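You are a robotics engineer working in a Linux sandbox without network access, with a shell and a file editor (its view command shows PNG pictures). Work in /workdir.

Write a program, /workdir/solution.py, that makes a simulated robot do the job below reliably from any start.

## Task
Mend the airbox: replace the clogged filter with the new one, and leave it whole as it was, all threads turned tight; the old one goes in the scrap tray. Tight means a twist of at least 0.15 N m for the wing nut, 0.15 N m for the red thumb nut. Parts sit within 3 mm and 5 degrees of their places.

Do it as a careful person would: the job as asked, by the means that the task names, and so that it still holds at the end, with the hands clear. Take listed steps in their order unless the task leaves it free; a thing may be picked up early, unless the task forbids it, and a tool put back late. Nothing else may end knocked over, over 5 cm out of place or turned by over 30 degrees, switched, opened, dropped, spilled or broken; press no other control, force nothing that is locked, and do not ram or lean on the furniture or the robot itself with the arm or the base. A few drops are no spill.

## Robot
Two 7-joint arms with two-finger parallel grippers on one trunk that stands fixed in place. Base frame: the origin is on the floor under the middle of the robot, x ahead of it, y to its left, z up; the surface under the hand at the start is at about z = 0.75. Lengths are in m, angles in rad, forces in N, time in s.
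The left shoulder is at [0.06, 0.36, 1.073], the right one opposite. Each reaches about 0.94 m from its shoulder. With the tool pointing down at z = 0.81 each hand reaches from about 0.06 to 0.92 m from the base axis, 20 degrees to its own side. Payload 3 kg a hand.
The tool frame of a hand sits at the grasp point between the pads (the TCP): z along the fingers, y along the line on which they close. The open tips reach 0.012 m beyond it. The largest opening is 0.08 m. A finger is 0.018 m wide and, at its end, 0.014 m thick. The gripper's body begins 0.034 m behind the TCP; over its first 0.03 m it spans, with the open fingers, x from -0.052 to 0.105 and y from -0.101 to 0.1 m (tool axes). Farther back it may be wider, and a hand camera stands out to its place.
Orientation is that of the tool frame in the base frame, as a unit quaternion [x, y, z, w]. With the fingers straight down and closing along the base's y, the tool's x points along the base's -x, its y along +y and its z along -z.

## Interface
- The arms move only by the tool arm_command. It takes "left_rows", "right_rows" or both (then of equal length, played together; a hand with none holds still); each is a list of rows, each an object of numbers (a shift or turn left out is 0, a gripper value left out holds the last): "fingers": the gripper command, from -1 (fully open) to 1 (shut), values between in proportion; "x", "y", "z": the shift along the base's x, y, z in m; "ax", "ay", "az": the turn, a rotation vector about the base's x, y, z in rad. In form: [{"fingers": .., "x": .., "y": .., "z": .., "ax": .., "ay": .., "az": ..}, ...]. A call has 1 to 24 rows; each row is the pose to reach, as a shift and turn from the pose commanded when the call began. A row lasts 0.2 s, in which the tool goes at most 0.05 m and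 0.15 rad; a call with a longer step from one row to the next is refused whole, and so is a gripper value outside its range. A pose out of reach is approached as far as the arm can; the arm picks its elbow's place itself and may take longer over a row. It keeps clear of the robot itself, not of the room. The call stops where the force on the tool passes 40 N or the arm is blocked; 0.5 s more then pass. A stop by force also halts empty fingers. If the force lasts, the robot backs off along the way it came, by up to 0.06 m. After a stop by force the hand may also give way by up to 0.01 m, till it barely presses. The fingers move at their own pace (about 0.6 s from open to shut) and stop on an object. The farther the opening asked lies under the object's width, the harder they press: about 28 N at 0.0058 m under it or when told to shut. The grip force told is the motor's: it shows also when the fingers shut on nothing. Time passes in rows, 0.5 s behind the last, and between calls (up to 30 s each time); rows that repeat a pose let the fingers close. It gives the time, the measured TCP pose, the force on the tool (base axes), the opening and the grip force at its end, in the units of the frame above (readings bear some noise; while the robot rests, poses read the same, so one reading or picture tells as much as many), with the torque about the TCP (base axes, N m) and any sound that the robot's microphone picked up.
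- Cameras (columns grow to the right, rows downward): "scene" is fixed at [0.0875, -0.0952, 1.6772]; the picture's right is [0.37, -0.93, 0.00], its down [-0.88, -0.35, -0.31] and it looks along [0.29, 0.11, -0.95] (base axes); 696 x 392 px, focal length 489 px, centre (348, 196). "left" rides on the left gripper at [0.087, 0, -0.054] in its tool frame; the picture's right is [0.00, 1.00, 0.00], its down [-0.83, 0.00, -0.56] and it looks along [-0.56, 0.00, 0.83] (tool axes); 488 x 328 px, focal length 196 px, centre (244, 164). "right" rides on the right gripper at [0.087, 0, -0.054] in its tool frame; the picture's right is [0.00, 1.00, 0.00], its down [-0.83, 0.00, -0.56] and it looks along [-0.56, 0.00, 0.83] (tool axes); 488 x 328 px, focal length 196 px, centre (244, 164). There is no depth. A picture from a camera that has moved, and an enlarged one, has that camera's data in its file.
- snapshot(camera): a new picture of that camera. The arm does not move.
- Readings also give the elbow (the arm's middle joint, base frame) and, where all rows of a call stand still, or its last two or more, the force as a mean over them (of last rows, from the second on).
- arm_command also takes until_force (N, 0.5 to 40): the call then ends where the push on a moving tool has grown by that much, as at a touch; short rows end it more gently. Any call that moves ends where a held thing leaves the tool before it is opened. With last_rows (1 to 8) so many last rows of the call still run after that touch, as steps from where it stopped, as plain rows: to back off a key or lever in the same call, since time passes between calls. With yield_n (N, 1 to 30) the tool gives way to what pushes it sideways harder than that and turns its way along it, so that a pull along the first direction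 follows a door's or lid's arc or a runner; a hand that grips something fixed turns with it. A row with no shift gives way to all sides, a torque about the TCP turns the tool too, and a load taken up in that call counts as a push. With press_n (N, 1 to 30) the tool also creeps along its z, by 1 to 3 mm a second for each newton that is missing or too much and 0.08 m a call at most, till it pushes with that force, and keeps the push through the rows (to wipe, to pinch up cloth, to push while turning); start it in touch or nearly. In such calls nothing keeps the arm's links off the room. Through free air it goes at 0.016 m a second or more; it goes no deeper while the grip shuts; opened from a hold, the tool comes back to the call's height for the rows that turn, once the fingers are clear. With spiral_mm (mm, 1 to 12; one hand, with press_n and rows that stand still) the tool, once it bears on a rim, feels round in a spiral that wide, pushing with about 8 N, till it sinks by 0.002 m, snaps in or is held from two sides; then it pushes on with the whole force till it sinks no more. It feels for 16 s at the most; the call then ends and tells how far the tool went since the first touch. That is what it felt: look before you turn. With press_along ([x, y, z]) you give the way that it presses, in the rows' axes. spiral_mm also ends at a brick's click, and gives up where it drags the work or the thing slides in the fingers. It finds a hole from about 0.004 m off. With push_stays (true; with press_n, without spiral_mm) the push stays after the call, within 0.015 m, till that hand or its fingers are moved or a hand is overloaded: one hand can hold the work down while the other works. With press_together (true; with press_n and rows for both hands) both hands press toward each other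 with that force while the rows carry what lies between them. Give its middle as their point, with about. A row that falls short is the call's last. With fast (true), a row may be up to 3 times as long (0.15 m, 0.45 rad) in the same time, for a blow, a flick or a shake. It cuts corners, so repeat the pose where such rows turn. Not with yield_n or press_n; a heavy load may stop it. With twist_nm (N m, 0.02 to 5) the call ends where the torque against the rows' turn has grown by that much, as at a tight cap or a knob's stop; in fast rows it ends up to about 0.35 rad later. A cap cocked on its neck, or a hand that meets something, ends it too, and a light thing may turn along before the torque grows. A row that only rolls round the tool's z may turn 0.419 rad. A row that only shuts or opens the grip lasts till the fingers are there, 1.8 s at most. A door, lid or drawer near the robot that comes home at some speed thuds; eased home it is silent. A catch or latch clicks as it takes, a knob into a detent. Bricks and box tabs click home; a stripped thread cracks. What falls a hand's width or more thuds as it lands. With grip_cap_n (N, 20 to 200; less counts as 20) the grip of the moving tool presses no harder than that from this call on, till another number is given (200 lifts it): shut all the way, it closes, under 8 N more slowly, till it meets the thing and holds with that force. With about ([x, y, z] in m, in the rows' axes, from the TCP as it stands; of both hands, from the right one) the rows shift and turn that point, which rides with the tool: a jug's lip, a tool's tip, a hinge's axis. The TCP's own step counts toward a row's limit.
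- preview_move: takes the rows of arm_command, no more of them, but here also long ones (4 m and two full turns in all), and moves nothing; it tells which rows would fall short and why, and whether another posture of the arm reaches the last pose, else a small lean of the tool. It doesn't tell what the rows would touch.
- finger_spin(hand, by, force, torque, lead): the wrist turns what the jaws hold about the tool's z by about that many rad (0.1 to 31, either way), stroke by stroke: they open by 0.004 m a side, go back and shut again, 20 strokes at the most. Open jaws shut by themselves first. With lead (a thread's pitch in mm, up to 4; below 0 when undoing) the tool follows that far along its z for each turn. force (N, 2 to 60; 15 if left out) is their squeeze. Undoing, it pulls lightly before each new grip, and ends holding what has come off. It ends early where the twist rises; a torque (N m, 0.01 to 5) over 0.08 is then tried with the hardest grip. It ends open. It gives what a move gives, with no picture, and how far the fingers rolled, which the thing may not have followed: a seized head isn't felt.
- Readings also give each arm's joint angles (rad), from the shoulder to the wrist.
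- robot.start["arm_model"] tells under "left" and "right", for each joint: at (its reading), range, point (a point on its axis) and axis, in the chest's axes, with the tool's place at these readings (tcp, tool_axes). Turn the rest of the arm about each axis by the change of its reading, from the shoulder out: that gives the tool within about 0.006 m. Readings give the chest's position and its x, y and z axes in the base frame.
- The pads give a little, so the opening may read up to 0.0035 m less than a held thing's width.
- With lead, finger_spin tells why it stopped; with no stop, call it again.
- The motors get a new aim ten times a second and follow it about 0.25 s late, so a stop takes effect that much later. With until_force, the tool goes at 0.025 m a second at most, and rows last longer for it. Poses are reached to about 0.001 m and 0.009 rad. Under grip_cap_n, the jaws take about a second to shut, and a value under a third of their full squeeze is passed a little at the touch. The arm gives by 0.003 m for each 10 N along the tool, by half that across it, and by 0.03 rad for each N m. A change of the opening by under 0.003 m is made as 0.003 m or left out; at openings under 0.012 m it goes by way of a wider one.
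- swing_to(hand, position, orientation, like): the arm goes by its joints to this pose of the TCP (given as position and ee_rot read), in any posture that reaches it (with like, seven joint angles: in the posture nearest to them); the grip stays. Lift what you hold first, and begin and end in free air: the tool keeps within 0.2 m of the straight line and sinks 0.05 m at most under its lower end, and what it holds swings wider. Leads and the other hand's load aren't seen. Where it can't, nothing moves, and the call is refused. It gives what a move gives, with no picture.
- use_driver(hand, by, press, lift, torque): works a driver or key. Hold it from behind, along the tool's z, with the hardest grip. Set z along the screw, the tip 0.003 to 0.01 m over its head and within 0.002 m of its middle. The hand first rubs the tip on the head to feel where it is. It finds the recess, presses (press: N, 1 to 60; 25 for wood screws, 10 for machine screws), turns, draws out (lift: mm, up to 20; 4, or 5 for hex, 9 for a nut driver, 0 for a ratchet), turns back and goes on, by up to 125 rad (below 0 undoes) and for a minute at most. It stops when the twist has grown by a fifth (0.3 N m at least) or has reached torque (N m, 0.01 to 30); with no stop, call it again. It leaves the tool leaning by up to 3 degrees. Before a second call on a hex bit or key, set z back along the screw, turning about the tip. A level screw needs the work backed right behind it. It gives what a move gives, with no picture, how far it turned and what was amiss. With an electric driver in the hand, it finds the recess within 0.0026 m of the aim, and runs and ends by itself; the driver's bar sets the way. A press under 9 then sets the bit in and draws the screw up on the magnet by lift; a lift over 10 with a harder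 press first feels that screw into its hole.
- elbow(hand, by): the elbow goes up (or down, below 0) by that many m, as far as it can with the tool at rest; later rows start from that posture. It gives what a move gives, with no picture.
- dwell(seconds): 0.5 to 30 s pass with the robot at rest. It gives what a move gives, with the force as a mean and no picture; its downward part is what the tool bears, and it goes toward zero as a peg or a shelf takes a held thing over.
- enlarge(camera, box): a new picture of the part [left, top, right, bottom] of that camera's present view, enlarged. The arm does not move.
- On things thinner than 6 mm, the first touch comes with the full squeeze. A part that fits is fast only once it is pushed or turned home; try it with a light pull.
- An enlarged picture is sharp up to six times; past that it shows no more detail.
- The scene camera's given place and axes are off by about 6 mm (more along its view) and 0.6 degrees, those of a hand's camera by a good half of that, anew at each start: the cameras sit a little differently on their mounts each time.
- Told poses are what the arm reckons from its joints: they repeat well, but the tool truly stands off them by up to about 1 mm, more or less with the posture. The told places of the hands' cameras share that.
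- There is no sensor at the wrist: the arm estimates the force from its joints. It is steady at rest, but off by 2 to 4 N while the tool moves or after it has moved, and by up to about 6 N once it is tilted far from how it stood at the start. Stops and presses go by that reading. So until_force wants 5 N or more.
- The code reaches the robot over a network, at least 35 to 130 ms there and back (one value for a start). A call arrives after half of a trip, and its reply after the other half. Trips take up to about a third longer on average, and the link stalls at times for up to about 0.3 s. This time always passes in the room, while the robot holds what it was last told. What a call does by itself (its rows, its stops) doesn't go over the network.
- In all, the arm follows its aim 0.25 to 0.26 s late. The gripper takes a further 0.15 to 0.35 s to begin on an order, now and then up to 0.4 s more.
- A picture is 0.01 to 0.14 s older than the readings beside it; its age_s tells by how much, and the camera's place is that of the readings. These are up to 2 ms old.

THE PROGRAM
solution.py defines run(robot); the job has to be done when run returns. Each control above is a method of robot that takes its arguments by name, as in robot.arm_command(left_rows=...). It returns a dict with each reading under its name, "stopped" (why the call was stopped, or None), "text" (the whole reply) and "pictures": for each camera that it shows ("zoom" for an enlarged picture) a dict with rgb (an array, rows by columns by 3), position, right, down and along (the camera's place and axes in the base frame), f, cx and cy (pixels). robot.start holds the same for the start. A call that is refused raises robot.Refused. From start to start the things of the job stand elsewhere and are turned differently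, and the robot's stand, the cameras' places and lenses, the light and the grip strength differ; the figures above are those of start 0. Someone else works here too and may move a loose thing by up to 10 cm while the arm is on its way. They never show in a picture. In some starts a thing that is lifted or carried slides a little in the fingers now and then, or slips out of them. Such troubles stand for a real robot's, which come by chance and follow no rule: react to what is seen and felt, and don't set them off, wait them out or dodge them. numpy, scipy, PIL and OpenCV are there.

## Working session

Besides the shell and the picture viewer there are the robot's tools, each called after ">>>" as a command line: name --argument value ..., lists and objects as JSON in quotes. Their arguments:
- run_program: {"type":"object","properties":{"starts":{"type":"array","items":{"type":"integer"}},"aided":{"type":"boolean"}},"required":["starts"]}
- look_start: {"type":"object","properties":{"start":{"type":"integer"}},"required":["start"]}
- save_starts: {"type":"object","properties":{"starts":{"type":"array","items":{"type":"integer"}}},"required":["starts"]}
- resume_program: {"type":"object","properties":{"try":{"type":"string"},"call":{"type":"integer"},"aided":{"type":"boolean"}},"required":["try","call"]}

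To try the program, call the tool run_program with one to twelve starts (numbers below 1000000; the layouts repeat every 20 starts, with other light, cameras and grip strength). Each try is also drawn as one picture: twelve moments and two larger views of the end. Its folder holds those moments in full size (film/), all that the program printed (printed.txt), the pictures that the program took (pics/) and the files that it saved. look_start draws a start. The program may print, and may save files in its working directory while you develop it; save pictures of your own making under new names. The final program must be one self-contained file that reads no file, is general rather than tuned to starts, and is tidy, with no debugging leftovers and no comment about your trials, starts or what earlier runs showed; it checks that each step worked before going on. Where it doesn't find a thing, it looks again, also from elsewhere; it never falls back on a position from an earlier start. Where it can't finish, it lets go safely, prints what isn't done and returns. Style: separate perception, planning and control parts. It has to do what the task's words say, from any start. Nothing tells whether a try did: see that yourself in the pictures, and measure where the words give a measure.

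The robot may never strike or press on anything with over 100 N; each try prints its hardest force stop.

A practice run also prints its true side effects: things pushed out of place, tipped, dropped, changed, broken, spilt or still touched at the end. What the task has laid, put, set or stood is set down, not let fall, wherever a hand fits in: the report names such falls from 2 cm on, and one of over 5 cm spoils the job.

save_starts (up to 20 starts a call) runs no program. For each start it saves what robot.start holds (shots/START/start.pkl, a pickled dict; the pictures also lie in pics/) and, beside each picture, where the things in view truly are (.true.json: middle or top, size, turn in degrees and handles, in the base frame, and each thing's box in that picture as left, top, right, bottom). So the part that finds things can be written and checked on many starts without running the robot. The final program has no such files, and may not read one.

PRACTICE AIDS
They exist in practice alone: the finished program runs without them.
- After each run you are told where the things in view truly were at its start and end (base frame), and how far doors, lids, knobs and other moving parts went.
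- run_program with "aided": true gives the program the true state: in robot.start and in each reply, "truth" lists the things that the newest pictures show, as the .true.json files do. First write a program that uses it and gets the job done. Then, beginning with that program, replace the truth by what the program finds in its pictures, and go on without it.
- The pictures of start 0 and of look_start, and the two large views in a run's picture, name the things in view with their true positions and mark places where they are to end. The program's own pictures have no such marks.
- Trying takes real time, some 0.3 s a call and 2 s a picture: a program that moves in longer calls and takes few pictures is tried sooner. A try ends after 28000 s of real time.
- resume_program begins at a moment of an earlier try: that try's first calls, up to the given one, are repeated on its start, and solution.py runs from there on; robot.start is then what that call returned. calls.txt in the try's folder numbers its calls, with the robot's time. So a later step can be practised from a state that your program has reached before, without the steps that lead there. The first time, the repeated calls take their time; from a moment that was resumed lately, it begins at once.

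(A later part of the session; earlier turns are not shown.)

```bash
cd /workdir && sed -n 1,420p src/3_perception.py
```

```text
# ----------------------------------------------------------------------------
# Perception
# ----------------------------------------------------------------------------


def ramp(values, low, high):
    return np.clip((values - low) / (high - low), 0, 1)


class View:
    """A picture with its camera, and the (model, pose) pairs that ride on the hand or stand about."""

    def __init__(self, picture, mount_error=None, riders=(), others=()):
        self.rgb = np.asarray(picture["rgb"])
        self.f, self.centre = picture["f"], np.array([picture["cx"], picture["cy"]]) - 0.5
        axes = np.array([picture["right"], picture["down"], picture["along"]], float).T
        self.told = Pose(picture["position"], Rotation.from_matrix(axes).as_matrix())
        self.pose = self.told * (mount_error or Pose())
        self.riders, self.blockers = list(riders), [*riders, *others]
        self.size = np.array(self.rgb.shape[1::-1])
        self.tone = cv2.GaussianBlur(np.log(self.rgb.astype(np.float32) + 30), (0, 0), 0.7)
        self._maps = {}

    def project(self, points):
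        q = self.pose.local(points)
        return self.centre + self.f * q[..., :2] / np.maximum(q[..., 2:], 1e-3)

    def shows(self, points, border=3):
        pixels = self.project(points)
        return ((pixels > border) & (pixels < self.size - 1 - border)).all(-1)

    def at_height(self, pixels, z):
        """Where the rays of these pixels meet the level z."""
        flat = (np.asarray(pixels, float) - self.centre) / self.f
        rays = np.concatenate([flat, np.ones_like(flat[..., :1])], -1) @ self.pose.R.T
        return self.pose.p + rays * (z - self.pose.p[2]) / np.minimum(rays[..., 2:], -1e-3)

    def scale(self, point):
        """Pixels to the metre at that point."""
        return self.f / max(self.pose.local(point)[2], 0.02)

    def normals(self, points, tangents):
        along = self.project(points + 1e-4 * tangents) - self.project(points)
        along /= np.linalg.norm(along, axis=-1, keepdims=True) + 1e-12
        return np.stack([-along[..., 1], along[..., 0]], -1)

    def sample(self, image, points):
        """The image's values where the points show; 0 outside the picture."""
        pixels = np.rint(self.project(points)).astype(int)
        u, v = pixels[..., 0], pixels[..., 1]
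        inside = (u >= 0) & (u < self.size[0]) & (v >= 0) & (v < self.size[1])
        return image[v * inside, u * inside] * inside

    def beside(self, things):
        """1 at the pixels that none of the (model, pose) pairs covers."""
        mask = np.ones(self.rgb.shape[:2], np.uint8)
        for model, pose in things:
            for solid in model.solids:
                pixels = np.clip(self.project(pose.apply(solid.hull)), -1e4, 1e4).astype(np.int32)
                cv2.fillConvexPoly(mask, cv2.convexHull(pixels), 0)
        return mask.astype(np.float32)

    def clear(self, but=None):
        """1 at the pixels that nothing on the hand covers."""
        riders = [(model, pose) for model, pose in self.riders if model is not but]
        key = ("clear", len(riders))
        if key not in self._maps:
            self._maps[key] = self.beside(riders)
        return self._maps[key]

    def tint(self, name):
        """Per pixel how much it has that colour (0 to 1)."""
        if name not in self._maps:
            r, g, b = np.log(cv2.GaussianBlur(self.rgb.astype(np.float32), (0, 0), 0.7) + 6).transpose(2, 0, 1)
            redness, yellowness = r - g, g - b
            self._maps[name] = {
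                "red": ramp(redness - 0.4 * np.maximum(yellowness, 0), 0.22, 0.42),
                "yellow": ramp(yellowness - 0.5 * redness, 0.45, 0.7),
                "brass": ramp(yellowness - redness, 0.18, 0.38),
                "blue": ramp(-redness - yellowness, 0.3, 0.6),
            }[name]
        return self._maps[name]

    def edge_field(self, blur):
        """Per pixel the doubled angle of the colour gradient, as a complex number: near 1 in size on clean edges."""
        blur = round(max(blur, 0.7) * 2) / 2
        if blur not in self._maps:
            tone = cv2.GaussianBlur(self.tone, (0, 0), max(0.5, 0.4 * blur))
            gx, gy = (cv2.Scharr(tone, cv2.CV_32F, *d) / 32 for d in ((1, 0), (0, 1)))
            power = (gx * gx + gy * gy).sum(2)
            floor = 6 * np.percentile(power, 40) + 1e-6
            real, imaginary, power = (cv2.GaussianBlur(image, (0, 0), blur) for image in
                                      ((gx * gx - gy * gy).sum(2), 2 * (gx * gy).sum(2), power))
            self._maps[blur] = ((real + 1j * imaginary) / (power + floor)).astype(np.complex64)
        return self._maps[blur]

    def agreement(self, points, tangents, blur=1.0, shifts=np.zeros((1, 3))):
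        """For each shift and edge point how well the picture shows such an edge there (-1 to 1)."""
        n = self.normals(points, tangents)
        field = self.sample(self.edge_field(blur), points + shifts[:, None])
        return (field * (n[:, 0] - 1j * n[:, 1]) ** 2).real

    def nearest_edges(self, pixels, normals, reach):
        """Along each normal, the offset of the likeliest edge (pixels) and a weight for it."""
        offsets = np.arange(-np.ceil(2 * reach) - 1, np.ceil(2 * reach) + 1.1, 0.5)
        side = np.stack([normals[:, 1], -normals[:, 0]], -1)
        profile = 0
        for k in (-1.5, 0, 1.5):
            at = (pixels + k * side)[:, None] + offsets[:, None] * normals[:, None]
            at = at.astype(np.float32)
            profile = profile + cv2.remap(self.tone, at[..., 0], at[..., 1], cv2.INTER_CUBIC,
                                          borderMode=cv2.BORDER_REPLICATE) / 3
        slope = np.linalg.norm(profile[:, 2:] - profile[:, :-2], axis=2)
        before, here, after = slope[:, :-2], slope[:, 1:-1], slope[:, 2:]
        offsets = offsets[2:-2]
        strength = here / (here + 0.06)
        merit = ((here >= before) & (here > after)) * strength * np.exp(-0.5 * (offsets / reach) ** 2)
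        k, rows = merit.argmax(1), np.arange(len(pixels))
        a, b, c = before[rows, k], here[rows, k], after[rows, k]
        fine = np.clip(0.25 * (a - c) / np.minimum(a - 2 * b + c, -1e-9), -0.25, 0.25)
        return offsets[k] + fine, strength[rows, k] ** 2 * (merit[rows, k] > 0)


ALL_WAYS = np.eye(6)
ON_A_LEVEL = ALL_WAYS[[0, 1, 5]]
ON_A_LEVEL_ROUND = ALL_WAYS[[0, 1]]


def solve_edges(place, count, reaches):
    """Fit parameters so that model edges lie on picture edges.

    place(x) gives a list of (view, points, tangents); reaches are the search widths in metres.
    """
    x = np.zeros(count)
    for reach in reaches:
        targets = []
        for view, points, tangents in place(x):
            pixels, normals = view.project(points), view.normals(points, tangents)
            width = max(reach * view.scale(points.mean(0)), 1.0)
            offsets, weights = view.nearest_edges(pixels, normals, width)
            targets.append((pixels + offsets[:, None] * normals, normals, weights, width))

        def misses(x):
            return np.concatenate([((view.project(points) - goal) * normals).sum(1) / width
                                   for (view, points, _), (goal, normals, _, width) in zip(place(x), targets)])

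        weights = np.concatenate([t[2] for t in targets])
        miss = misses(x)
        slopes = np.array([(misses(x + 1e-5 * e) - miss) / 1e-5 for e in np.eye(count)]).T
        step = np.zeros(count)
        for softness in (1.0, 0.6, 0.4, 0.4):
            w = weights / (1 + ((miss + slopes @ step) / softness) ** 2) ** 2
            normal = slopes.T @ (w[:, None] * slopes)
            step = -np.linalg.solve(normal + 1e-4 * np.diag(np.diag(normal)) + 30 * np.eye(count),
                                    slopes.T @ (w * miss))
        x = x + step
    return x


def likeness(model, pose, views, shifts=np.zeros((1, 3)), slack=0.0, most=400):
    """How well the views show the model at the pose moved by each shift: about 0 by chance, 1 at best."""
    edges = paint = shown = expected = 0
    for view in views:
        points, tangents = model.seen_edges(pose, view) if len(shifts) == 1 else model.facing_edges(pose, view.pose.p)
        every = len(points) // most + 1
        points, tangents = pose.apply(points[::every]), tangents[::every] @ pose.R.T
        mask = view.clear(model)
        clear = view.sample(mask, points + shifts[:, None]) if len(shifts) > 1 else np.ones((1, len(points)))
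        marks = view.agreement(points, tangents, max(1.0, slack * view.scale(pose.p)), shifts)
        edges, shown, expected = edges + (marks * clear).sum(1), shown + clear.sum(1), expected + len(points)
        if model.tint:
            spots = pose.apply(model.paint) + shifts[:, None]
            share = view.sample(view.tint(model.tint) * mask, spots).sum(1) / (view.sample(mask, spots).sum(1) + 0.5)
            paint = paint + share * clear.sum(1)
    count = np.maximum(shown, 0.5 * expected) + 5
    return (edges + paint) / (2 * count) if model.tint else edges / count


def spill(model, pose, view):
    """How much of the band round the model's outline has its colour too, where nothing else accounts for that."""
    corners = np.clip(view.project(pose.apply(model.hull)), -1e4, 1e4).astype(np.int32)
    outside = cv2.fillConvexPoly(np.ones(view.rgb.shape[:2], np.uint8), cv2.convexHull(corners), 0)
    distance = cv2.distanceTransform(outside, cv2.DIST_L2, 3) / view.scale(pose.p)
    band = (distance > 0.0015) & (distance < 0.005) & (view.beside([b for b in view.blockers if b[0].tint and b[0] is not model]) > 0)
    return float((view.tint(model.tint) * band).sum() / (band.sum() + 1))


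def refine(model, pose, views, ways, reach=0.002):
    """Move the pose in the given ways (rows: shift, turn) onto the edges that the views show."""
    for reaches in (reach * np.array([1, 1, 0.6, 0.6]), np.minimum(0.6 * reach, [0.0007, 0.0005, 0.0004, 0.0003, 0.0003])):
        seen = [(view, *model.seen_edges(pose, view)) for view in views]
        seen = [s for s in seen if len(s[1]) >= 8]
        if not seen:
            break

        def shifted(x, start=pose):
            return start.moved(*np.split(x @ ways, 2))

        def place(x):
            at = shifted(x)
            return [(view, at.apply(points), tangents @ at.R.T) for view, points, tangents in seen]

        pose = shifted(solve_edges(place, len(ways), reaches))
    return pose


def grid(span, step, first, second):
    """Shifts that fill a square in the plane of two axes."""
    ticks = np.arange(-span, span + step / 2, step)
    return (ticks[:, None, None] * np.asarray(first) + ticks[:, None] * np.asarray(second)).reshape(-1, 3)


def no_handicap(pose):
    return 0.0


def best_match(model, views, guesses, shifts, step, ways, keep, handicap=no_handicap):
    """Try every shift of every guess and refine the best few; a handicap of 1 rules a pose out. Gives the best pose and its score."""
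    found = []
    for pose in guesses:
        scores = likeness(model, pose, views, shifts, 0.6 * step, most=90)
        found += [(scores[k], pose.moved(shifts[k])) for k in np.argsort(-scores)[:8]]
    starts = []
    for _, pose in sorted(found, key=lambda f: -f[0]):
        if len(starts) < keep and all(np.abs(pose.apply(model.hull) - other.apply(model.hull)).max() > 2.5 * step
                                      for other in starts) and handicap(pose) < 1:
            starts.append(pose)
    found = []
    for start in starts:
        pose = refine(model, start, views, ways, step)
        spilt = np.mean([spill(model, pose, view) for view in views]) if model.tint else 0.0
        found.append((pose, float(likeness(model, pose, views)[0] - handicap(pose) - min(0.6 * spilt, 0.12))))
    return max(found, key=lambda f: f[1], default=(guesses[0], 0.0))


def tiled(views, guesses, span, step):
    """Guesses and shifts that cover the level square round each guess, in tiles over which the model looks alike."""
    distance = min(np.linalg.norm(view.pose.p - guesses[0].p) for view in views)
    tiles = int(np.ceil(span / (0.2 * distance)))
    middles = (2 * np.arange(tiles) + 1 - tiles) * span / tiles
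    return [guess.moved((x, y, 0)) for x, y, guess in product(middles, middles, guesses)], grid(span / tiles, step, (1, 0, 0), (0, 1, 0))


def search(model, views, guess, span, swing=np.pi, step=None, keep=4, handicap=no_handicap):
    """Find the model on the level of the guess, within span of it and turned by swing at most."""
    step = step or max(model.radius / 25, 2 / max(view.scale(guess.p) for view in views), span / 40)
    angles = [0.0]
    if model.symmetry:
        swing = min(swing, model.symmetry / 2)
        angles = np.linspace(-swing, swing, 2 * int(np.ceil(swing * model.radius / step / 1.5)) + 1)
    guesses, shifts = tiled(views, [guess.moved(spin=(0, 0, angle)) for angle in angles], span, step)
    return best_match(model, views, guesses, shifts, step, ON_A_LEVEL if model.symmetry else ON_A_LEVEL_ROUND, keep, handicap)


def search_lying(model, views, point, rests, span, heights, step, allowed):
    """Find the model in one of the rests, with its middle within span of the point and at one of the heights over it."""
    guesses, shifts = tiled(views, model.lying_at(point, rests), span, step)
    shifts = np.vstack([shifts + height * UP for height in heights])
    return best_match(model, views, guesses, shifts, step, ALL_WAYS, 12, lambda pose: float(not allowed(pose)))


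def search_in_hand(model, views, tool, hold, rolls, span=0.006):
    """Find how the model lies between the fingers, having slid or swung from the hold (its pose in the tool frame)."""
    x, y, z = tool.R.T
    still = np.zeros(3)
    ways = [np.r_[axis, still] for axis in (x, y, z)] + [np.r_[still, z]] * bool(model.symmetry)
    step = max(model.radius / 80, 0.0004, span / 20)

    def crosswise(pose):
        return 0.09 * min(abs(tool.local(pose.p)[0] - hold.p[0]) / span, 1)

    def match(pitches, ways):
        guesses = [tool * Pose(R=turn((0, pitch, 0))) * hold * Pose(R=turn((0, 0, roll))) for pitch in pitches for roll in rolls]
        return best_match(model, views, guesses, grid(span, step, x, z), step, np.array(ways), 5, crosswise)

    slid, swung = match([0], ways), match(np.linspace(-0.21, 0.21, 7), ways + [np.r_[still, y]])
    return swung if swung[1] > slid[1] + 0.04 else slid


def search_on_stud(model, views, seat, swing):
    """Find a nut anywhere on the length of its stud."""
    shifts = np.vstack([grid(0.003, 0.0006, (1, 0, 0), (0, 1, 0)) + (0, 0, z) for z in np.arange(-0.001, 0.009, 0.001)])
    angles = np.linspace(-swing, swing, 2 * int(swing / 0.07) + 1) if model.symmetry else [0]
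    ways = ALL_WAYS[[0, 1, 2, 5] if model.symmetry else [0, 1, 2]]
    return best_match(model, views, [seat.moved(spin=(0, 0, a)) for a in angles], shifts, 0.0006, ways, 5)


def blobs(view, tint, z, smallest, largest, known=()):
    """Places on the level z of the patches of that colour whose area (square metres) is within the bounds.

    Patches on the coloured ones among the known (model, pose) pairs do not count.
    """
    mask = np.ones(view.rgb.shape[:2], np.float32)
    for model, pose in sorted(known, key=lambda k: k[1].p[2]):
        mask[view.beside([(model, pose)]) == 0] = not model.tint
    mask = view.clear() * cv2.erode(mask, np.ones((5, 5)))
    count, _, stats, middles = cv2.connectedComponentsWithStats((view.tint(tint) * mask > 0.5).astype(np.uint8))
    places = [(view.at_height(middles[k], z), stats[k, cv2.CC_STAT_AREA]) for k in range(1, count)]
    places.sort(key=lambda p: -p[1])
    return [place for place, area in places if smallest < area / view.scale(place) ** 2 < largest]


def crossing(eyes, marks):
    """The point nearest to the lines from the eyes through the marks, and by how much the lines miss it."""
    ways = [(mark - eye) / np.linalg.norm(mark - eye) for eye, mark in zip(eyes, marks)]
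    across = [np.eye(3) - np.outer(way, way) for way in ways]
    point = np.linalg.pinv(sum(across)) @ sum(a @ eye for a, eye in zip(across, eyes))
    return point, max(np.linalg.norm(a @ (point - eye)) for a, eye in zip(across, eyes))


def find_coloured(model, views, z):
    """The best match of a coloured thing that stands on the level z, anywhere in the views."""
    area = np.pi * model.radius ** 2
    places = [p for view in views for p in blobs(view, model.tint, z + 0.8 * model.height, 0.15 * area, 3 * area)[:4]]
    found = [search(model, views, Pose((*p[:2], z)), 0.6 * model.radius, keep=1) for p in places if p[0] < 0.8]
    return max(found, key=lambda f: f[1], default=(None, 0.0))


def find_closed_box(cover, views):
    """The cover on the box, by its two red nuts. Gives its pose and likeness."""
    found = []
    for view in views:
        nuts = blobs(view, "red", BENCH + RIM + 0.018, 0.0002, 0.0012)[:8]
        for a, b in product(nuts, nuts):
            if abs(np.linalg.norm(a - b) - 2 * STUD_Y) < 0.015 and a[1] > b[1]:
                guess = Pose.level(*(a + b)[:2] / 2, BENCH + RIM, np.arctan2(b[0] - a[0], a[1] - b[1]))
                pose = refine(cover, guess, [view], ON_A_LEVEL, 0.005)
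                found.append((pose, float(likeness(cover, pose, [view], slack=0.003)[0])))
    return max(found, key=lambda f: f[1], default=(None, 0.0))


def find_bench_corner(views, box, tray):
    """The bench's front left corner, from the edges where its light top ends: before the box and left of the tray.

    Gives its pose and the weaker edge's contrast.
    """
    def contrast(points, inward):
        total = 0
        for view in views:
            tone = view.tone.mean(2)
            inner, outer = points + 0.005 * inward, points - 0.005 * inward
            shown = view.sample(view.clear(), inner) * view.sample(view.clear(), outer)
            total = total + (np.clip(view.sample(tone, inner) - view.sample(tone, outer), 0, 0.3) * shown).mean(1)
        return total / 0.3 / len(views)

    found = []
    for yaw in np.arange(-0.2, 0.201, 0.02):
        frame = Pose.level(box.p[0], box.p[1], BENCH, yaw)
        fronts = np.arange(-0.35, -0.06, 0.002)
        lefts = max(frame.local(tray.p)[1], 0.05) + np.arange(0.04, 0.35, 0.002)
        front = contrast(frame.apply([[(x, y, 0) for y in np.arange(-0.45, 0.25, 0.01)] for x in fronts]), frame.R[:, 0])
        x0 = fronts[front.argmax()]
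        left = contrast(frame.apply([[(x0 + x, y, 0) for x in np.arange(0, 0.25, 0.01)] for y in lefts]), -frame.R[:, 1])
        found.append((frame * Pose((x0, lefts[left.argmax()], 0)), front.max(), left.max()))
    pose, front, left = max(found, key=lambda f: 2 * f[1] + f[2])
    return pose, float(min(front, left))


def fit_mount(views, model, pose, error):
    """Fit the hand camera's error on its mount and the model's pose together."""
    for reaches in ([0.006, 0.005, 0.004, 0.003, 0.002], [0.0015, 0.001, 0.0007], [0.0005, 0.0004, 0.0003, 0.0003]):
        for view in views:
            view.pose = view.told * error
        chosen = [view for view in views if view.scale(pose.p) * reaches[0] < 15]
        seen = [(view, *model.seen_edges(pose, view)) for view in chosen]
        seen = [s for s in seen if len(s[1]) >= 8]
        if not seen:
            break

        def changed(x, error=error, pose=pose):
            return error.moved(x[:3], x[3:6]), pose.moved((x[6], x[7], 0), (0, 0, x[8]))

        def place(x):
            mount, at = changed(x)
            for view in views:
                view.pose = view.told * mount
            return [(view, at.apply(points), tangents @ at.R.T) for view, points, tangents in seen]

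        x = solve_edges(place, 9, reaches)
        place(x)
        error, pose = changed(x)
    return error, pose


def calibrate(ahead, reverse, others, model, pose):
    """Find the hand camera's true place on its mount from views of one thing.

    The reverse views are taken half a turn of the hand from those ahead, which doubles the sideways error.
    Gives the mount's error, the thing's pose and the least likeness among the views.
    """
    def slid(shift):
        """Camera and thing shifted together on the level, which looks the same in the views ahead."""
        return error.moved(ahead[-1].told.R.T @ shift), pose.moved(shift)

    error, pose = fit_mount(ahead, model, pose, Pose())
    error, pose = slid(ahead[-1].told.R @ error.p * (-1, -1, 0))
    for view in reverse:
        view.pose = view.told * error
    error, pose = slid((search(model, reverse, pose, 0.028, 0.03, 0.001)[0].p - pose.p) / 2)
    views = ahead + reverse + others
    error, pose = fit_mount(views, model, pose, error)
    return error, pose, min(float(likeness(model, pose, [view])[0]) for view in views)


class Camera:
    """A hand camera, with what has been learnt about its place on the mount."""

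    def __init__(self, robot, name):
        self.robot, self.name, self.error = robot, name, Pose()

    def view(self, riders, others):
        return View(self.robot.snapshot(camera=self.name)["pictures"][self.name], self.error, riders, others)

    def close_up(self, view, point, radius):
        """An enlarged picture of the ball of that radius, while the hand still stands as for the view."""
        half = view.size / view.size[1] * np.clip(radius * view.scale(point), view.size[1] / 12, view.size[1] / 2)
        middle = np.clip(view.project(point) + 0.5, half, view.size - half)
        box = np.rint(np.r_[middle - half, middle + half]).astype(int).tolist()
        picture = self.robot.enlarge(camera=self.name, box=box)["pictures"]["zoom"]
        return View(picture, self.error, view.riders, view.blockers[len(view.riders):])
```

```bash
cd /workdir && cat src/4_planning.py
```

```text
# ----------------------------------------------------------------------------
# Planning. A place of the hand is (x, y, z, yaw, pitch).
# ----------------------------------------------------------------------------

SHOULDER = np.array([0.06, -0.36])  # the right one
MIRROR = {"right": np.ones(5), "left": np.array([1, -1, 1, -1, 1])}  # takes that arm's places to the right arm's, and back
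WRIST = 0.207  # behind the TCP
REACH = (0.275, 0.79)  # of the wrist from the shoulder, seen from above
EASY_REACH = (0.335, 0.75)
LAST_JOINT = (-3.45, 1.9)
LEANS = (-0.58, 0.88)  # the pitches at which the hand clears a flat top that its fingertips touch
CAMERA = np.array([0.087, 0, -0.054])  # in the tool frame
HOVER = 0.045
RESTS = {"right": (0.45, -0.3, 1.24, 0, 0), "left": (0.32, 0.58, 1.15, 0, 0)}  # where a hand waits
# The motorbike's crash bar, from the bench's front left corner; heights are over the bench.
CRASH_BAR = np.array([(0.45, -0.71, 0.195), (0.38, -0.745, 0.196), (0.335, -0.81, 0.22), (0.26, -0.86, 0.26),
                      (0.195, -0.91, 0.32), (0.167, -0.90, 0.41), (0.175, -0.886, 0.48), (0.217, -0.877, 0.53),
                      (0.29, -0.87, 0.555), (0.49, -0.85, 0.55)])
WORK_AREA = (0.6, -1.0)  # how far back and to the right of that corner the hand may go


class Thing:
    """Something on the bench, and where it was last seen. The hand keeps clear of its bulk."""

    def __init__(self, name, model, bulk=None):
        self.name, self.model, self.bulk = name, model, bulk or model.solids
        self.pose = None

    def distance(self, points, pose=None):
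        local = (pose or self.pose).local(points)
        return np.min([solid.distance(local) for solid in self.bulk], axis=0)

    @property
    def middle(self):
        return self.pose.apply(self.model.middle)


class Part(Thing):
    """A thing that has a seat in the housing. With the TCP grip_z over its underside, the jaws go from ready to width."""

    def __init__(self, name, model, seat, grip_z, ready, width, flat_sided=False):
        super().__init__(name, model)
        self.seat, self.grip_z, self.ready, self.width, self.flat_sided = seat, grip_z, ready, width, flat_sided

    @property
    def spread(self):
        """Is it held from inside?"""
        return self.ready < self.width

    def usual_hold(self):
        """Its pose in the tool frame when it is taken just right."""
        return Pose((0, 0, self.grip_z), DOWN)


class Slope:
    """The leaflet's leaning face, and all behind it."""

    @staticmethod
    def distance(q):
        ahead = -0.818 * (q[..., 0] + 0.094) + 0.575 * q[..., 2]
        return corner_distance(np.stack([ahead, np.abs(q[..., 1]) - 0.21, q[..., 2] - 0.265], -1))


class World:
    """All that is known about the bench: what stands where, what is in the box and what is in the hand."""

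    def __init__(self):
        self.corner = None
        studs = [Cylinder(0.005, 0, top, (0, y)) for y, top in ((-STUD_Y, SIDE_STUD_TOP), (0, MIDDLE_STUD_TOP), (STUD_Y, SIDE_STUD_TOP))]
        spouts = [Box((0, -0.02 * side, 0.012), (0.098 * side, -0.066 * side, 0.058)) for side in (-1, 1)]
        self.housing = Thing("housing", housing_model(), [Box((-0.072, -0.105, 0), (0.072, 0.105, RIM)), *spouts, *studs])
        self.tray = Thing("scrap tray", tray_model())
        self.leaflet = Thing("leaflet", leaflet_model(), [Slope()])
        self.cover = Part("cover", cover_model(), (0, 0, RIM), 0.02, 0.074, 0.054)
        self.thumb_nuts = [Part(f"{side} thumb nut", thumb_nut_model(), (0, y, 0.074), 0.016, 0.036, 0.023)
                           for side, y in (("right", -STUD_Y), ("left", STUD_Y))]
        self.wing_nut = Part("wing nut", wing_nut_model(), (0, 0, 0.077), 0.0155, 0.046, 0.0333, flat_sided=True)
        self.plate = Part("end plate", plate_model(), (0, 0, 0.062), 0.017, 0.044, 0.0253)
        self.old_filter = Part("clogged filter", filter_model(), (0, 0, 0.004), 0.059, 0.011, 0.021)
        self.new_filter = Part("new filter", filter_model("yellow"), (0, 0, 0.004), 0.059, 0.011, 0.021)
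        self.nuts = [*self.thumb_nuts, self.wing_nut]
        self.parts = [*self.nuts, self.cover, self.plate, self.old_filter, self.new_filter]
        self.inside = []
        self.held = self.hold = None
        self.side = "right"

    @property
    def shoulder(self):
        """Of the arm that is at work."""
        return SHOULDER * MIRROR[self.side][:2]

    def from_waiting_hand(self, points):
        """The distance of the points from the other arm's hand and wrist."""
        x, y, z = np.moveaxis(points - RESTS["left" if self.side == "right" else "right"][:3], -1, 0)
        return corner_distance(np.stack([np.hypot(x, y) - 0.13, -0.025 - z], -1))

    @property
    def box(self):
        """What tells the box's place: the cover while it is on, else the housing."""
        return self.cover if self.cover in self.inside else self.housing

    def obstacles(self, but=None):
        """(thing, pose) of all that stands somewhere."""
        return [(thing, thing.pose) for thing in [self.housing, self.tray, self.leaflet] + self.parts
                if thing.pose is not None and thing is not but]

    def crash_bar(self):
        return self.corner.apply(np.vstack([np.linspace(a, b, 3) for a, b in zip(CRASH_BAR, CRASH_BAR[1:])]))

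    def seat(self, part):
        return self.housing.pose * Pose(part.seat)

    def stud_tip(self, part):
        """The tip of the stud that the part goes onto; for the cover, the point between two of them."""
        side = part is self.cover or part in self.thumb_nuts
        return np.r_[self.seat(part).p[:2], BENCH + (SIDE_STUD_TOP if side else MIDDLE_STUD_TOP)]

    def on_its_stud(self, part):
        slack = 0.022 if part.spread else 0.004
        tip = self.stud_tip(part)
        return part.pose.tilt < 0.2 and np.linalg.norm((part.pose.p - tip)[:2]) < slack and part.pose.p[2] < tip[2]

    def in_tray(self, part):
        return np.abs(self.tray.pose.local(part.pose.p)).max() < 0.025

    def over_box(self, point):
        return bool((np.abs(self.housing.pose.local(point)[:2]) < (0.07, 0.105)).all())

    def first_hit(self, eye, target, but):
        """The first point on the way from the eye to the target that lies on a thing, and that thing; else the target and None."""
        points = np.linspace(eye, target, 150)
        touches = [(thing.distance(points, pose) < 0.002, thing) for thing, pose in self.obstacles(but)]
        k, thing = min(((touch.argmax(), thing) for touch, thing in touches if touch.any()), key=lambda hit: hit[0], default=(-1, None))
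        return points[k], thing

    def top_near(self, point, radius, but):
        """The height of the tallest thing within the radius of the upright through the point."""
        return max([BENCH] + [pose.apply(thing.model.hull)[:, 2].max() for thing, pose in self.obstacles(but) if thing is not self.leaflet
                              and np.linalg.norm((pose.p - point)[:2]) < radius + thing.model.radius])

    def has_room_for(self, part, point):
        """Could the part's middle be at the point: on the bench, and in no other part?"""
        x, y, z = self.corner.local(point)
        return -0.02 < x < WORK_AREA[0] and WORK_AREA[1] < y < 0.02 and z > -0.01 and all(
            thing.distance(point, pose) > 0 and np.linalg.norm(thing.middle - point) > 0.3 * thing.model.height
            for thing, pose in self.obstacles(part) if thing is not self.housing)

    def could_lie(self, part, pose):
        """Has the part room at the pose, with no wall or stud of the housing going through it?"""
        tops = self.housing.model.edges[0]
        uprights = (tops[:, None] - np.arange(0.006, 0.066, 0.003)[:, None] * UP).reshape(-1, 3)
        pierced = np.any(part.model.solids[0].contains(pose.local(self.housing.pose.apply(uprights)) * (1.15, 1.15, 1), 0.0))
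        seated = np.linalg.norm((pose.p - self.stud_tip(part))[:2]) < 0.006 and pose.tilt < 0.2
        return (seated or part in self.nuts or not pierced) and self.has_room_for(part, pose.apply(part.model.middle))

    def put_inside(self, part, pose=None):
        part.pose = pose or self.seat(part)
        self.inside.append(part)

    def update(self, thing, pose):
        """Note where a thing stands. The housing and the parts in it go together."""
        if thing is self.housing or thing is self.box:
            housing = Pose.level(*pose.p[:2], BENCH, self.housing.pose.yaw + wrap(pose.yaw - self.housing.pose.yaw, np.pi))
            for part in self.inside:
                part.pose = housing * self.housing.pose.inverse() * part.pose
            self.housing.pose = housing
        if thing is not self.housing:
            thing.pose = pose

    def found(self, part, pose):
        """Note how a part lies that was lost, taking it to have turned as little as may be. It counts as inside if it is on its stud."""
        if abs(wrap(pose.yaw - part.pose.yaw)) > np.pi / 2:
            pose = pose * Pose.level(0, 0, 0, np.pi)
        self.inside, part.pose = [other for other in self.inside if other is not part], pose
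        if self.on_its_stud(part):
            self.put_inside(part, Pose.level(*pose.p, pose.yaw))

    def take(self, part, hold):
        """The part is in the fingers from now on, at the pose hold in the tool frame."""
        self.held, self.hold, part.pose = part, hold, None
        if part in self.inside:
            self.inside.remove(part)


def hand_axes(places):
    return Rotation.from_euler("ZY", places[..., 3:]).as_matrix() @ DOWN


def raised(places, height):
    return np.asarray(places, float) + (0, 0, height, 0, 0)


def backed(places, distance):
    """The places moved back along the fingers."""
    return np.concatenate([places[..., :3] - distance * hand_axes(places)[..., 2], places[..., 3:]], -1)


def tip_depth(pitch):
    """How far the fingertips reach under the TCP."""
    return 0.012 * np.cos(pitch) + 0.009 * np.abs(np.sin(pitch))


def upright_pitch(hold):
    """The hand's pitch at which a part in that hold stands upright."""
    axis = DOWN @ hold.R[:, 2]
    return -np.arctan2(axis[0], axis[2])


def gripped(part, hold):
    """The hold once the fingers have centred the part and squared it to themselves."""
    upright = turn((0, np.arctan2(-hold.R[0, 2], -hold.R[2, 2]), 0)) @ DOWN
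    roll = Pose(R=upright.T @ hold.R).yaw if part.model.symmetry else 0.0
    axes = upright @ turn((roll - wrap(roll, np.pi / 2) * part.flat_sided) * UP)
    return Pose(hold.apply(part.grip_z * UP) * (1, 0, 1) - axes @ (part.grip_z * UP), axes)


def fit_for_stud(part, hold):
    """Does a hand that stands about upright and square hold the part as it has to go into the box?"""
    twist = wrap((Pose(R=DOWN) * hold).yaw, np.pi) if part.model.symmetry else 0.0
    return abs(upright_pitch(hold)) < 0.26 and abs(twist) < 0.35


def hand_balls(opening, load=None, hold=None):
    """Balls (tool frame: x, y, z, radius) that fill the hand, the wrist and the points of a load."""
    balls = [(x, side * (opening / 2 + out), z, radius) for side in (-1, 1) for x in (-0.003, 0.003)
             for out, z, radius in ((0.007, 0.005, 0.0075), (0.01, -0.008, 0.01), (0.016, -0.022, 0.012))]
    across = (-0.1, -0.066, -0.033, 0, 0.033, 0.066, 0.1)
    balls += [(x, y, z, 0.0) for y in across for x, z in ((-0.033, -0.034), (0, -0.034), (0.033, -0.034), (-0.053, -0.048), (-0.053, -0.085), (0.04, -0.085))]
    balls += [(x, y, z, 0.0) for y in (-0.022, 0.022) for x, z in ((0.062, -0.039), (0.09, -0.044), (0.105, -0.058), (0.105, -0.085))]
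    balls += [(0, 0, z, radius) for z, radius in ((-0.14, 0.085), (-0.2, 0.07), (-0.26, 0.075), (-0.33, 0.075))]
    if load is not None:
        low, high = load.model.hull.min(0), load.model.hull.max(0)
        xs, ys = (np.linspace(a, b, int((b - a) / 0.025) + 2) for a, b in zip(low[:2], high[:2]))
        points = np.array([(x, y, 0) for x in xs for y in ys])
        points[:, :2] *= np.minimum(1, load.model.radius / (np.linalg.norm(points, axis=1) + 1e-9))[:, None]
        balls += [(*p, 0.0) for p in (hold or load.usual_hold()).apply(points)]
    return np.array(balls)


def within_reach(world, places):
    """Can the arm stand at each place without stretching out, folding up, flipping its wrist or rolling to a limit?"""
    places = places * MIRROR[world.side]
    way, fingers = backed(places, WRIST)[:, :2] - SHOULDER, hand_axes(places)[:, :2, 2]
    radius = np.linalg.norm(way, axis=1)
    outward = (fingers * way).sum(1) / radius
    leftward = (fingers[:, 1] * way[:, 0] - fingers[:, 0] * way[:, 1]) / radius
    bend = 0.15 + 1.3 * (radius - REACH[0]) - outward
    roll = np.arctan2(way[:, 1], way[:, 0]) - places[:, 3]
    rolls = np.array([roll, roll - np.arctan2(leftward, bend)])
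    return (radius > REACH[0]) & (radius < REACH[1]) & (bend > 0) & (rolls.min(0) > LAST_JOINT[0]) & (rolls.max(0) < LAST_JOINT[1])


def cramp(world, places):
    """How much nearer to the shoulder the wrist is at each place than the arm likes; a leaning hand needs more room."""
    return np.maximum(0.33 + 0.15 * np.abs(places[:, 4]) - np.linalg.norm(backed(places, WRIST)[:, :2] - world.shoulder, axis=1), 0)


def clearance(world, obstacles, balls, places):
    """The least gap between the hand at each place and anything that it must not touch; -1 out of reach."""
    gaps = np.full(len(places), -1.0)
    reached = within_reach(world, places) if len(places) else []
    if not np.any(reached):
        return gaps
    points = places[reached, None, :3] + balls[:, :3] @ hand_axes(places[reached]).transpose(0, 2, 1)
    body = balls[:, 2] < -0.03
    x, y, z = np.moveaxis(world.corner.local(points), -1, 0)
    near = np.min([np.where(body, 3 * z, 1.0), WORK_AREA[0] - x, y - WORK_AREA[1], world.from_waiting_hand(points)], axis=0)
    for thing, pose in obstacles:
        close = np.linalg.norm(places[reached, :2] - pose.p[:2], axis=1) < thing.model.radius + 0.22
        near[close] = np.minimum(near[close], thing.distance(points[close], pose))
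    near[:, body] = np.minimum(near[:, body], cKDTree(world.crash_bar()).query(points[:, body])[0] - 0.026)
    gaps[reached] = (near - balls[:, 3]).min(1)
    return gaps


def least_clearance(world, obstacles, balls, stages):
    """For each of several ways, the least clearance at its stages; stages[k] holds the k-th place of every way."""
    gaps = clearance(world, obstacles, balls, stages[0])
    for places in stages[1:]:
        free = gaps > 0
        gaps[free] = np.minimum(gaps[free], clearance(world, obstacles, balls, places[free]))
    return gaps


def along(corners):
    """Close-set places on the lines through the corners."""
    return np.vstack([np.linspace(a, b, int(max(np.linalg.norm((b - a)[:3]) / 0.012, np.abs(b - a)[3:].max() / 0.12)) + 2)
                      for a, b in zip(corners, corners[1:])])


def route(world, obstacles, balls, start, goal, margin=0.015):
    """Places from start to goal, as low as is safe: up, across and down. None if there is no way."""
    start, goal = np.array(start, float), np.array(goal, float)
    across = np.array([start[1] - goal[1], goal[0] - start[0], 0, 0, 0])
    across /= np.linalg.norm(across) + 1e-9
    heights = np.arange(max(start[2], goal[2]), max(start[2], goal[2], BENCH + 0.27) + 0.001, 0.012)
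    for end in (start, goal):
        gaps = clearance(world, obstacles, balls, np.array([np.r_[end[:2], z, end[3:]] for z in heights]).reshape(-1, 5))
        blocked = (gaps < 0) & (np.cumsum(gaps >= 0) > 0 if end is start else True)
        heights = heights[np.cumsum(blocked) == 0]
    leaning = abs(start[4]) + abs(goal[4]) > 0.15 or abs(start[3] - goal[3]) > 1
    options = [(z + 0.7 * abs(bend) + 0.03 * abs(turned - 0.5), z, bend, turned) for z in heights
               for bend in (0, -0.04, 0.04, -0.08, 0.08, -0.14, 0.14) for turned in ((0.5, 0, 1) if leaning else (0.5,))]
    best = (-np.inf, None)
    for _, z, bend, turned in sorted(options):
        middle = np.r_[((start + goal) / 2 + bend * across)[:3], (start + turned * (goal - start))[3:]]
        corners = [np.r_[c[:2], z, c[3:]] for c in ([start, goal] if bend == 0 and turned == 0.5 else [start, middle, goal])]
        gap = clearance(world, obstacles, balls, along(corners)[1:]).min()
        if gap >= margin:
            return corners + [goal]
        best = max(best, (gap - 0.001 * abs(bend) - 0.001 * z, corners + [goal]), key=lambda b: b[0])
    return best[1] if best[0] > 0.001 else None


def free_air(world):
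    """A high place before the box at which the upper arm leans well back."""
    way = world.housing.pose.p[:2] - world.shoulder
    return np.r_[world.shoulder + 0.39 * way / np.linalg.norm(way), BENCH + 0.24, 0, 0]


def grip_place(part, point, yaw, pitch):
    """The hand's place at the point, with the fingertips clear of what the part lies on."""
    return np.r_[point[:2], max(point[2], part.model.lowest(part.pose) + tip_depth(pitch) + 0.0015), yaw, pitch]


def grip_yaws(part):
    """The yaws at which the fingers close square to the part's axis and suit its shape."""
    x, y, axis = part.pose.R.T
    if part.flat_sided:
        lines = [v for v in (y, x) if abs(v[2]) < 0.72]
    elif np.hypot(*axis[:2]) > 0.15:
        lines = [np.cross(UP, axis)]
    else:
        return part.pose.yaw + np.arange(-36, 37) * np.pi / 12
    return [np.arctan2(-v[0], v[1]) + k * np.pi for v in lines for k in range(-1, 3)]


PITCHES = {0.0, -0.2, 0.2, -0.4, 0.4, 0.6, 0.75, *LEANS, -0.8, 1.1, 1.3}


def square_grips(world, part):
    """Hand places square to the part, and their costs.

    Best is a grip that holds the part upright under an upright hand; next best one from which it can be stood up.
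    """
    options = []
    for yaw in grip_yaws(part):
        axis = turn(-yaw * UP) @ part.pose.R[:, 2]
        tilt = np.arctan2(axis[0], axis[2])
        twist = abs(wrap(yaw - part.pose.yaw, 2 * np.pi if part is world.cover else np.pi)) * bool(part.model.symmetry)
        for pitch in PITCHES | {round(float(np.clip(tilt, -0.8, 1.3)), 2)}:
            lean = wrap(pitch - tilt)
            left_over = abs(lean - np.clip(lean, *LEANS))
            if abs(lean) < 0.3 if part.spread else left_over == 0 or part in world.nuts:
                cost = 0.3 * abs(lean) + left_over + 0.1 * (twist > 0.1) + 0.02 * twist
                options.append((grip_place(part, part.pose.apply(part.grip_z * UP), yaw, pitch), cost))
    return options


def any_grips(world, part):
    """Hand places that take a nut anyhow, down to a pinch with the tips, only to fetch it out into the open; and their costs."""
    return [(grip_place(part, hand_pose(part.middle, yaw, pitch).apply((aside, 0, -short)), yaw, pitch), 0.1 * abs(pitch) + 15 * (abs(aside) + short))
            for yaw, pitch, aside, short in product(np.arange(-15, 31) * np.pi / 18, PITCHES, (0, -0.005, 0.005), (0, 0.004, 0.008))
            if part in world.nuts]


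def plan_grips(world, part, failed=(), without=None):
    """The hand's places for taking the part, with their clearances, best first; as if the thing named were not there."""
    if part in world.inside:
        bearing = np.arctan2(*(part.pose.p[:2] - SHOULDER)[::-1])
        yaw = bearing + wrap(part.pose.yaw - bearing, np.pi) if part.flat_sided else world.housing.pose.yaw
        return [(grip_place(part, part.pose.apply(part.grip_z * UP), yaw, 0.0), 0.0)]
    obstacles = [(thing, pose) for thing, pose in world.obstacles(but=part) if thing is not without]
    grips = []
    for rank, kind in enumerate((square_grips, any_grips)):
        if options := kind(world, part):
            places, costs = (np.array(column) for column in zip(*options))
            gaps = least_clearance(world, obstacles, hand_balls(part.ready), [raised(places, 0.004), backed(places, 0.025), backed(places, HOVER)])
            costs += 3 * rank + 0.002 * np.abs(places[:, 3]) - np.minimum(gaps, 0.03) + 30 * np.maximum(0.006 - gaps, 0) + 2 * cramp(world, places)
            for place in failed:
                costs += 2.0 * (np.abs(places - place)[:, 3:].max(1) < 0.15)
            grips += [(cost, place, gap) for cost, place, gap in zip(costs, places, gaps) if gap > 0.001]
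        if len(grips) > len(failed) + 1:
            break
    return [(place, gap) for _, place, gap in sorted(grips, key=lambda grip: grip[0])]


def in_the_way(world, part):
    """The loose part whose removal would give the hand most room at this one, or None."""
    room = {other: max((gap for _, gap in plan_grips(world, part, without=other)), default=0) for other in world.parts
            if other is not part and other not in world.inside and not world.in_tray(other) and plan_grips(world, other)}
    return max((other for other in room if room[other] > 0), key=room.get, default=None)


def stands_free(world, part):
    """Does the part stand upright on the bench, where an upright hand gets at it?"""
    grips = plan_grips(world, part)
    return part.pose.tilt < 0.05 and abs(part.pose.p[2] - BENCH) < 0.002 and bool(grips) and grips[0][0][4] == 0 and grips[0][1] > 0.008


def setting_place(part, hold, point, yaw):
    """The hand's place that sets the held part on the point, as upright as the hand can lean."""
    pitch = np.clip(upright_pitch(hold), *LEANS)
    pitch *= abs(pitch) > 0.025
    pose = hand_pose((0, 0, 0), yaw, pitch) * hold
    return np.r_[point[:2] - pose.p[:2], point[2] + max(-part.model.lowest(pose), tip_depth(pitch)), yaw, pitch]


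def parking_places(world, part, hold):
    """Hand places that would set the part on the bench within easy reach, and the part's gaps to the bench's edges."""
    height, _, pitch = setting_place(part, hold, np.zeros(3), 0.0)[2:]
    twist = (hand_pose((0, 0, 0), 0, pitch) * hold).yaw
    places = np.array([(x, y, height, yaw) for x in np.arange(0.035, 0.38, 0.015) for y in np.arange(-0.9, -0.03, 0.015)
                       for yaw in np.arange(-3, 6, 0.5 if part is world.cover else 1) * np.pi / 6 * MIRROR[world.side][3]])
    c, s = np.abs(np.cos(places[:, 3] + twist)), np.abs(np.sin(places[:, 3] + twist))
    half_x, half_y = np.abs(part.model.hull[:, :2]).max(0)
    edge_gap = np.minimum(places[:, 0] - np.minimum(c * half_x + s * half_y, part.model.radius),
                          -places[:, 1] - np.minimum(s * half_x + c * half_y, part.model.radius))
    places = np.c_[world.corner.apply(places[:, :3]), places[:, 3] + world.corner.yaw, np.full(len(places), pitch)]
    radius = np.linalg.norm(places[:, :2] - SHOULDER, axis=1)
    keep = (edge_gap > -0.005) & (radius > EASY_REACH[0]) & (radius < EASY_REACH[1]) & within_reach(world, places)
    return places[keep], edge_gap[keep], twist


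def plan_parking(world, avoid=()):
    """A free spot on the bench for the held part that leaves room for larger parts still to come.

    It keeps out of the circles (point, radius) to avoid. Gives the point and the hand's yaw there, or None.
    """
    box, taken = world.housing.pose, []
    to_come = [p for p in (world.cover, world.plate) if p.model.radius > world.held.model.radius and p in world.inside]
    for part in to_come * (world.new_filter not in world.inside) + [world.held]:
        hold = world.hold if part is world.held else part.usual_hold()
        places, edge_gap, twist = parking_places(world, part, hold)
        obstacles = world.obstacles() + taken
        spots = np.c_[places[:, :2], np.full(len(places), BENCH + 0.002)]
        room = np.min([thing.distance(spots, pose) for thing, pose in obstacles], axis=0)
        keep = (room > np.abs(part.model.hull[:, :2]).max(0).min() + 0.006) & (np.abs(world.tray.pose.local(spots)).max(1) > 0.06)
        for point, radius in avoid:
            keep &= np.linalg.norm(places[:, :2] - point[:2], axis=1) > radius
        places, edge_gap = places[keep], edge_gap[keep]
        balls = hand_balls(part.ready, part, hold)
        gap = least_clearance(world, obstacles, balls, [raised(places, height) for height in (0.002, 0.055, 0.11)])
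        way = places[:, :2] - SHOULDER
        bar_gap = cKDTree(world.crash_bar()[:, :2]).query(places[:, :2])[0]
        wanted_edge_gap = 0.02 if part is world.cover else 0.11 - part.model.radius
        cost = (0.4 * np.linalg.norm(places[:, :2] - box.p[:2], axis=1) + 400 * np.maximum(0.035 - gap, 0) ** 2
                + 40 * np.maximum(wanted_edge_gap - edge_gap, 0) ** 2 + 10 * np.maximum(0.2 - bar_gap, 0) ** 2
                + 0.015 * np.abs(wrap(places[:, 3] + twist * (part is world.cover))) + 2 * cramp(world, places)
                + 0.2 * np.abs(places[:, 4] * np.cos(places[:, 3] - np.arctan2(way[:, 1], way[:, 0]))))
        for k in [k for k in np.argsort(cost) if gap[k] > 0.006][:120:6]:
            if route(world, obstacles, balls, free_air(world), raised(places[k], HOVER)):
                if part is world.held:
                    return np.r_[hand_pose(places[k, :3], *places[k, 3:]).apply(hold.p)[:2], BENCH], places[k, 3]
                taken.append((part, Pose.level(*places[k, :2], BENCH, places[k, 3])))
                break
    return None


def plan_lookouts(world, thing, point, heights):
    """Clear hand places from which the camera looks down on the point, from well apart, best first."""
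    stands = np.array(list(product(np.arange(-3, 7) * np.pi / 6, heights, (0.2, 0.5, 0.85))))
    yaw, height, slant = stands.T
    beyond = CAMERA[0] - slant * (height - CAMERA[2])
    places = np.c_[point + np.c_[beyond * np.cos(yaw), beyond * np.sin(yaw), height], yaw, 0 * yaw]
    gaps = clearance(world, world.obstacles(), hand_balls(0.05), places)
    eyes = places[:, :3] + hand_axes(places) @ CAMERA
    hidden = np.array([np.linalg.norm(world.first_hit(eye, point, thing)[0] - point) for eye in eyes])
    cost = height / 2 + 0.06 * np.abs(slant - 0.5) + 0.01 * np.abs(yaw) - 2 * np.minimum(gaps, 0.03) + 3 * hidden + 2 * cramp(world, places)
    chosen = []
    for k in np.argsort(cost):
        if gaps[k] > 0.012 and all(np.linalg.norm((eyes[k] - eyes[j])[:2]) > 0.7 * heights[0] for j in chosen):
            chosen.append(k)
    return list(places[chosen])


def plan_search(world, thing):
    """Hand places from which to look for a lost thing, each with the point that it looks at: its last place, then all over the bench."""
    last = np.r_[thing.pose.p[:2], BENCH + 0.02]
    middles = world.corner.apply([(x, y, 0.02) for x in (0.08, 0.28) for y in (-0.08, -0.3, -0.52, -0.74)])
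    for point, count in [(last, 3)] + [(middle, 1) for middle in sorted(middles, key=lambda m: np.linalg.norm(m - last))]:
        for place in plan_lookouts(world, thing, point, (0.2, 0.25))[:count]:
            yield place, point
```

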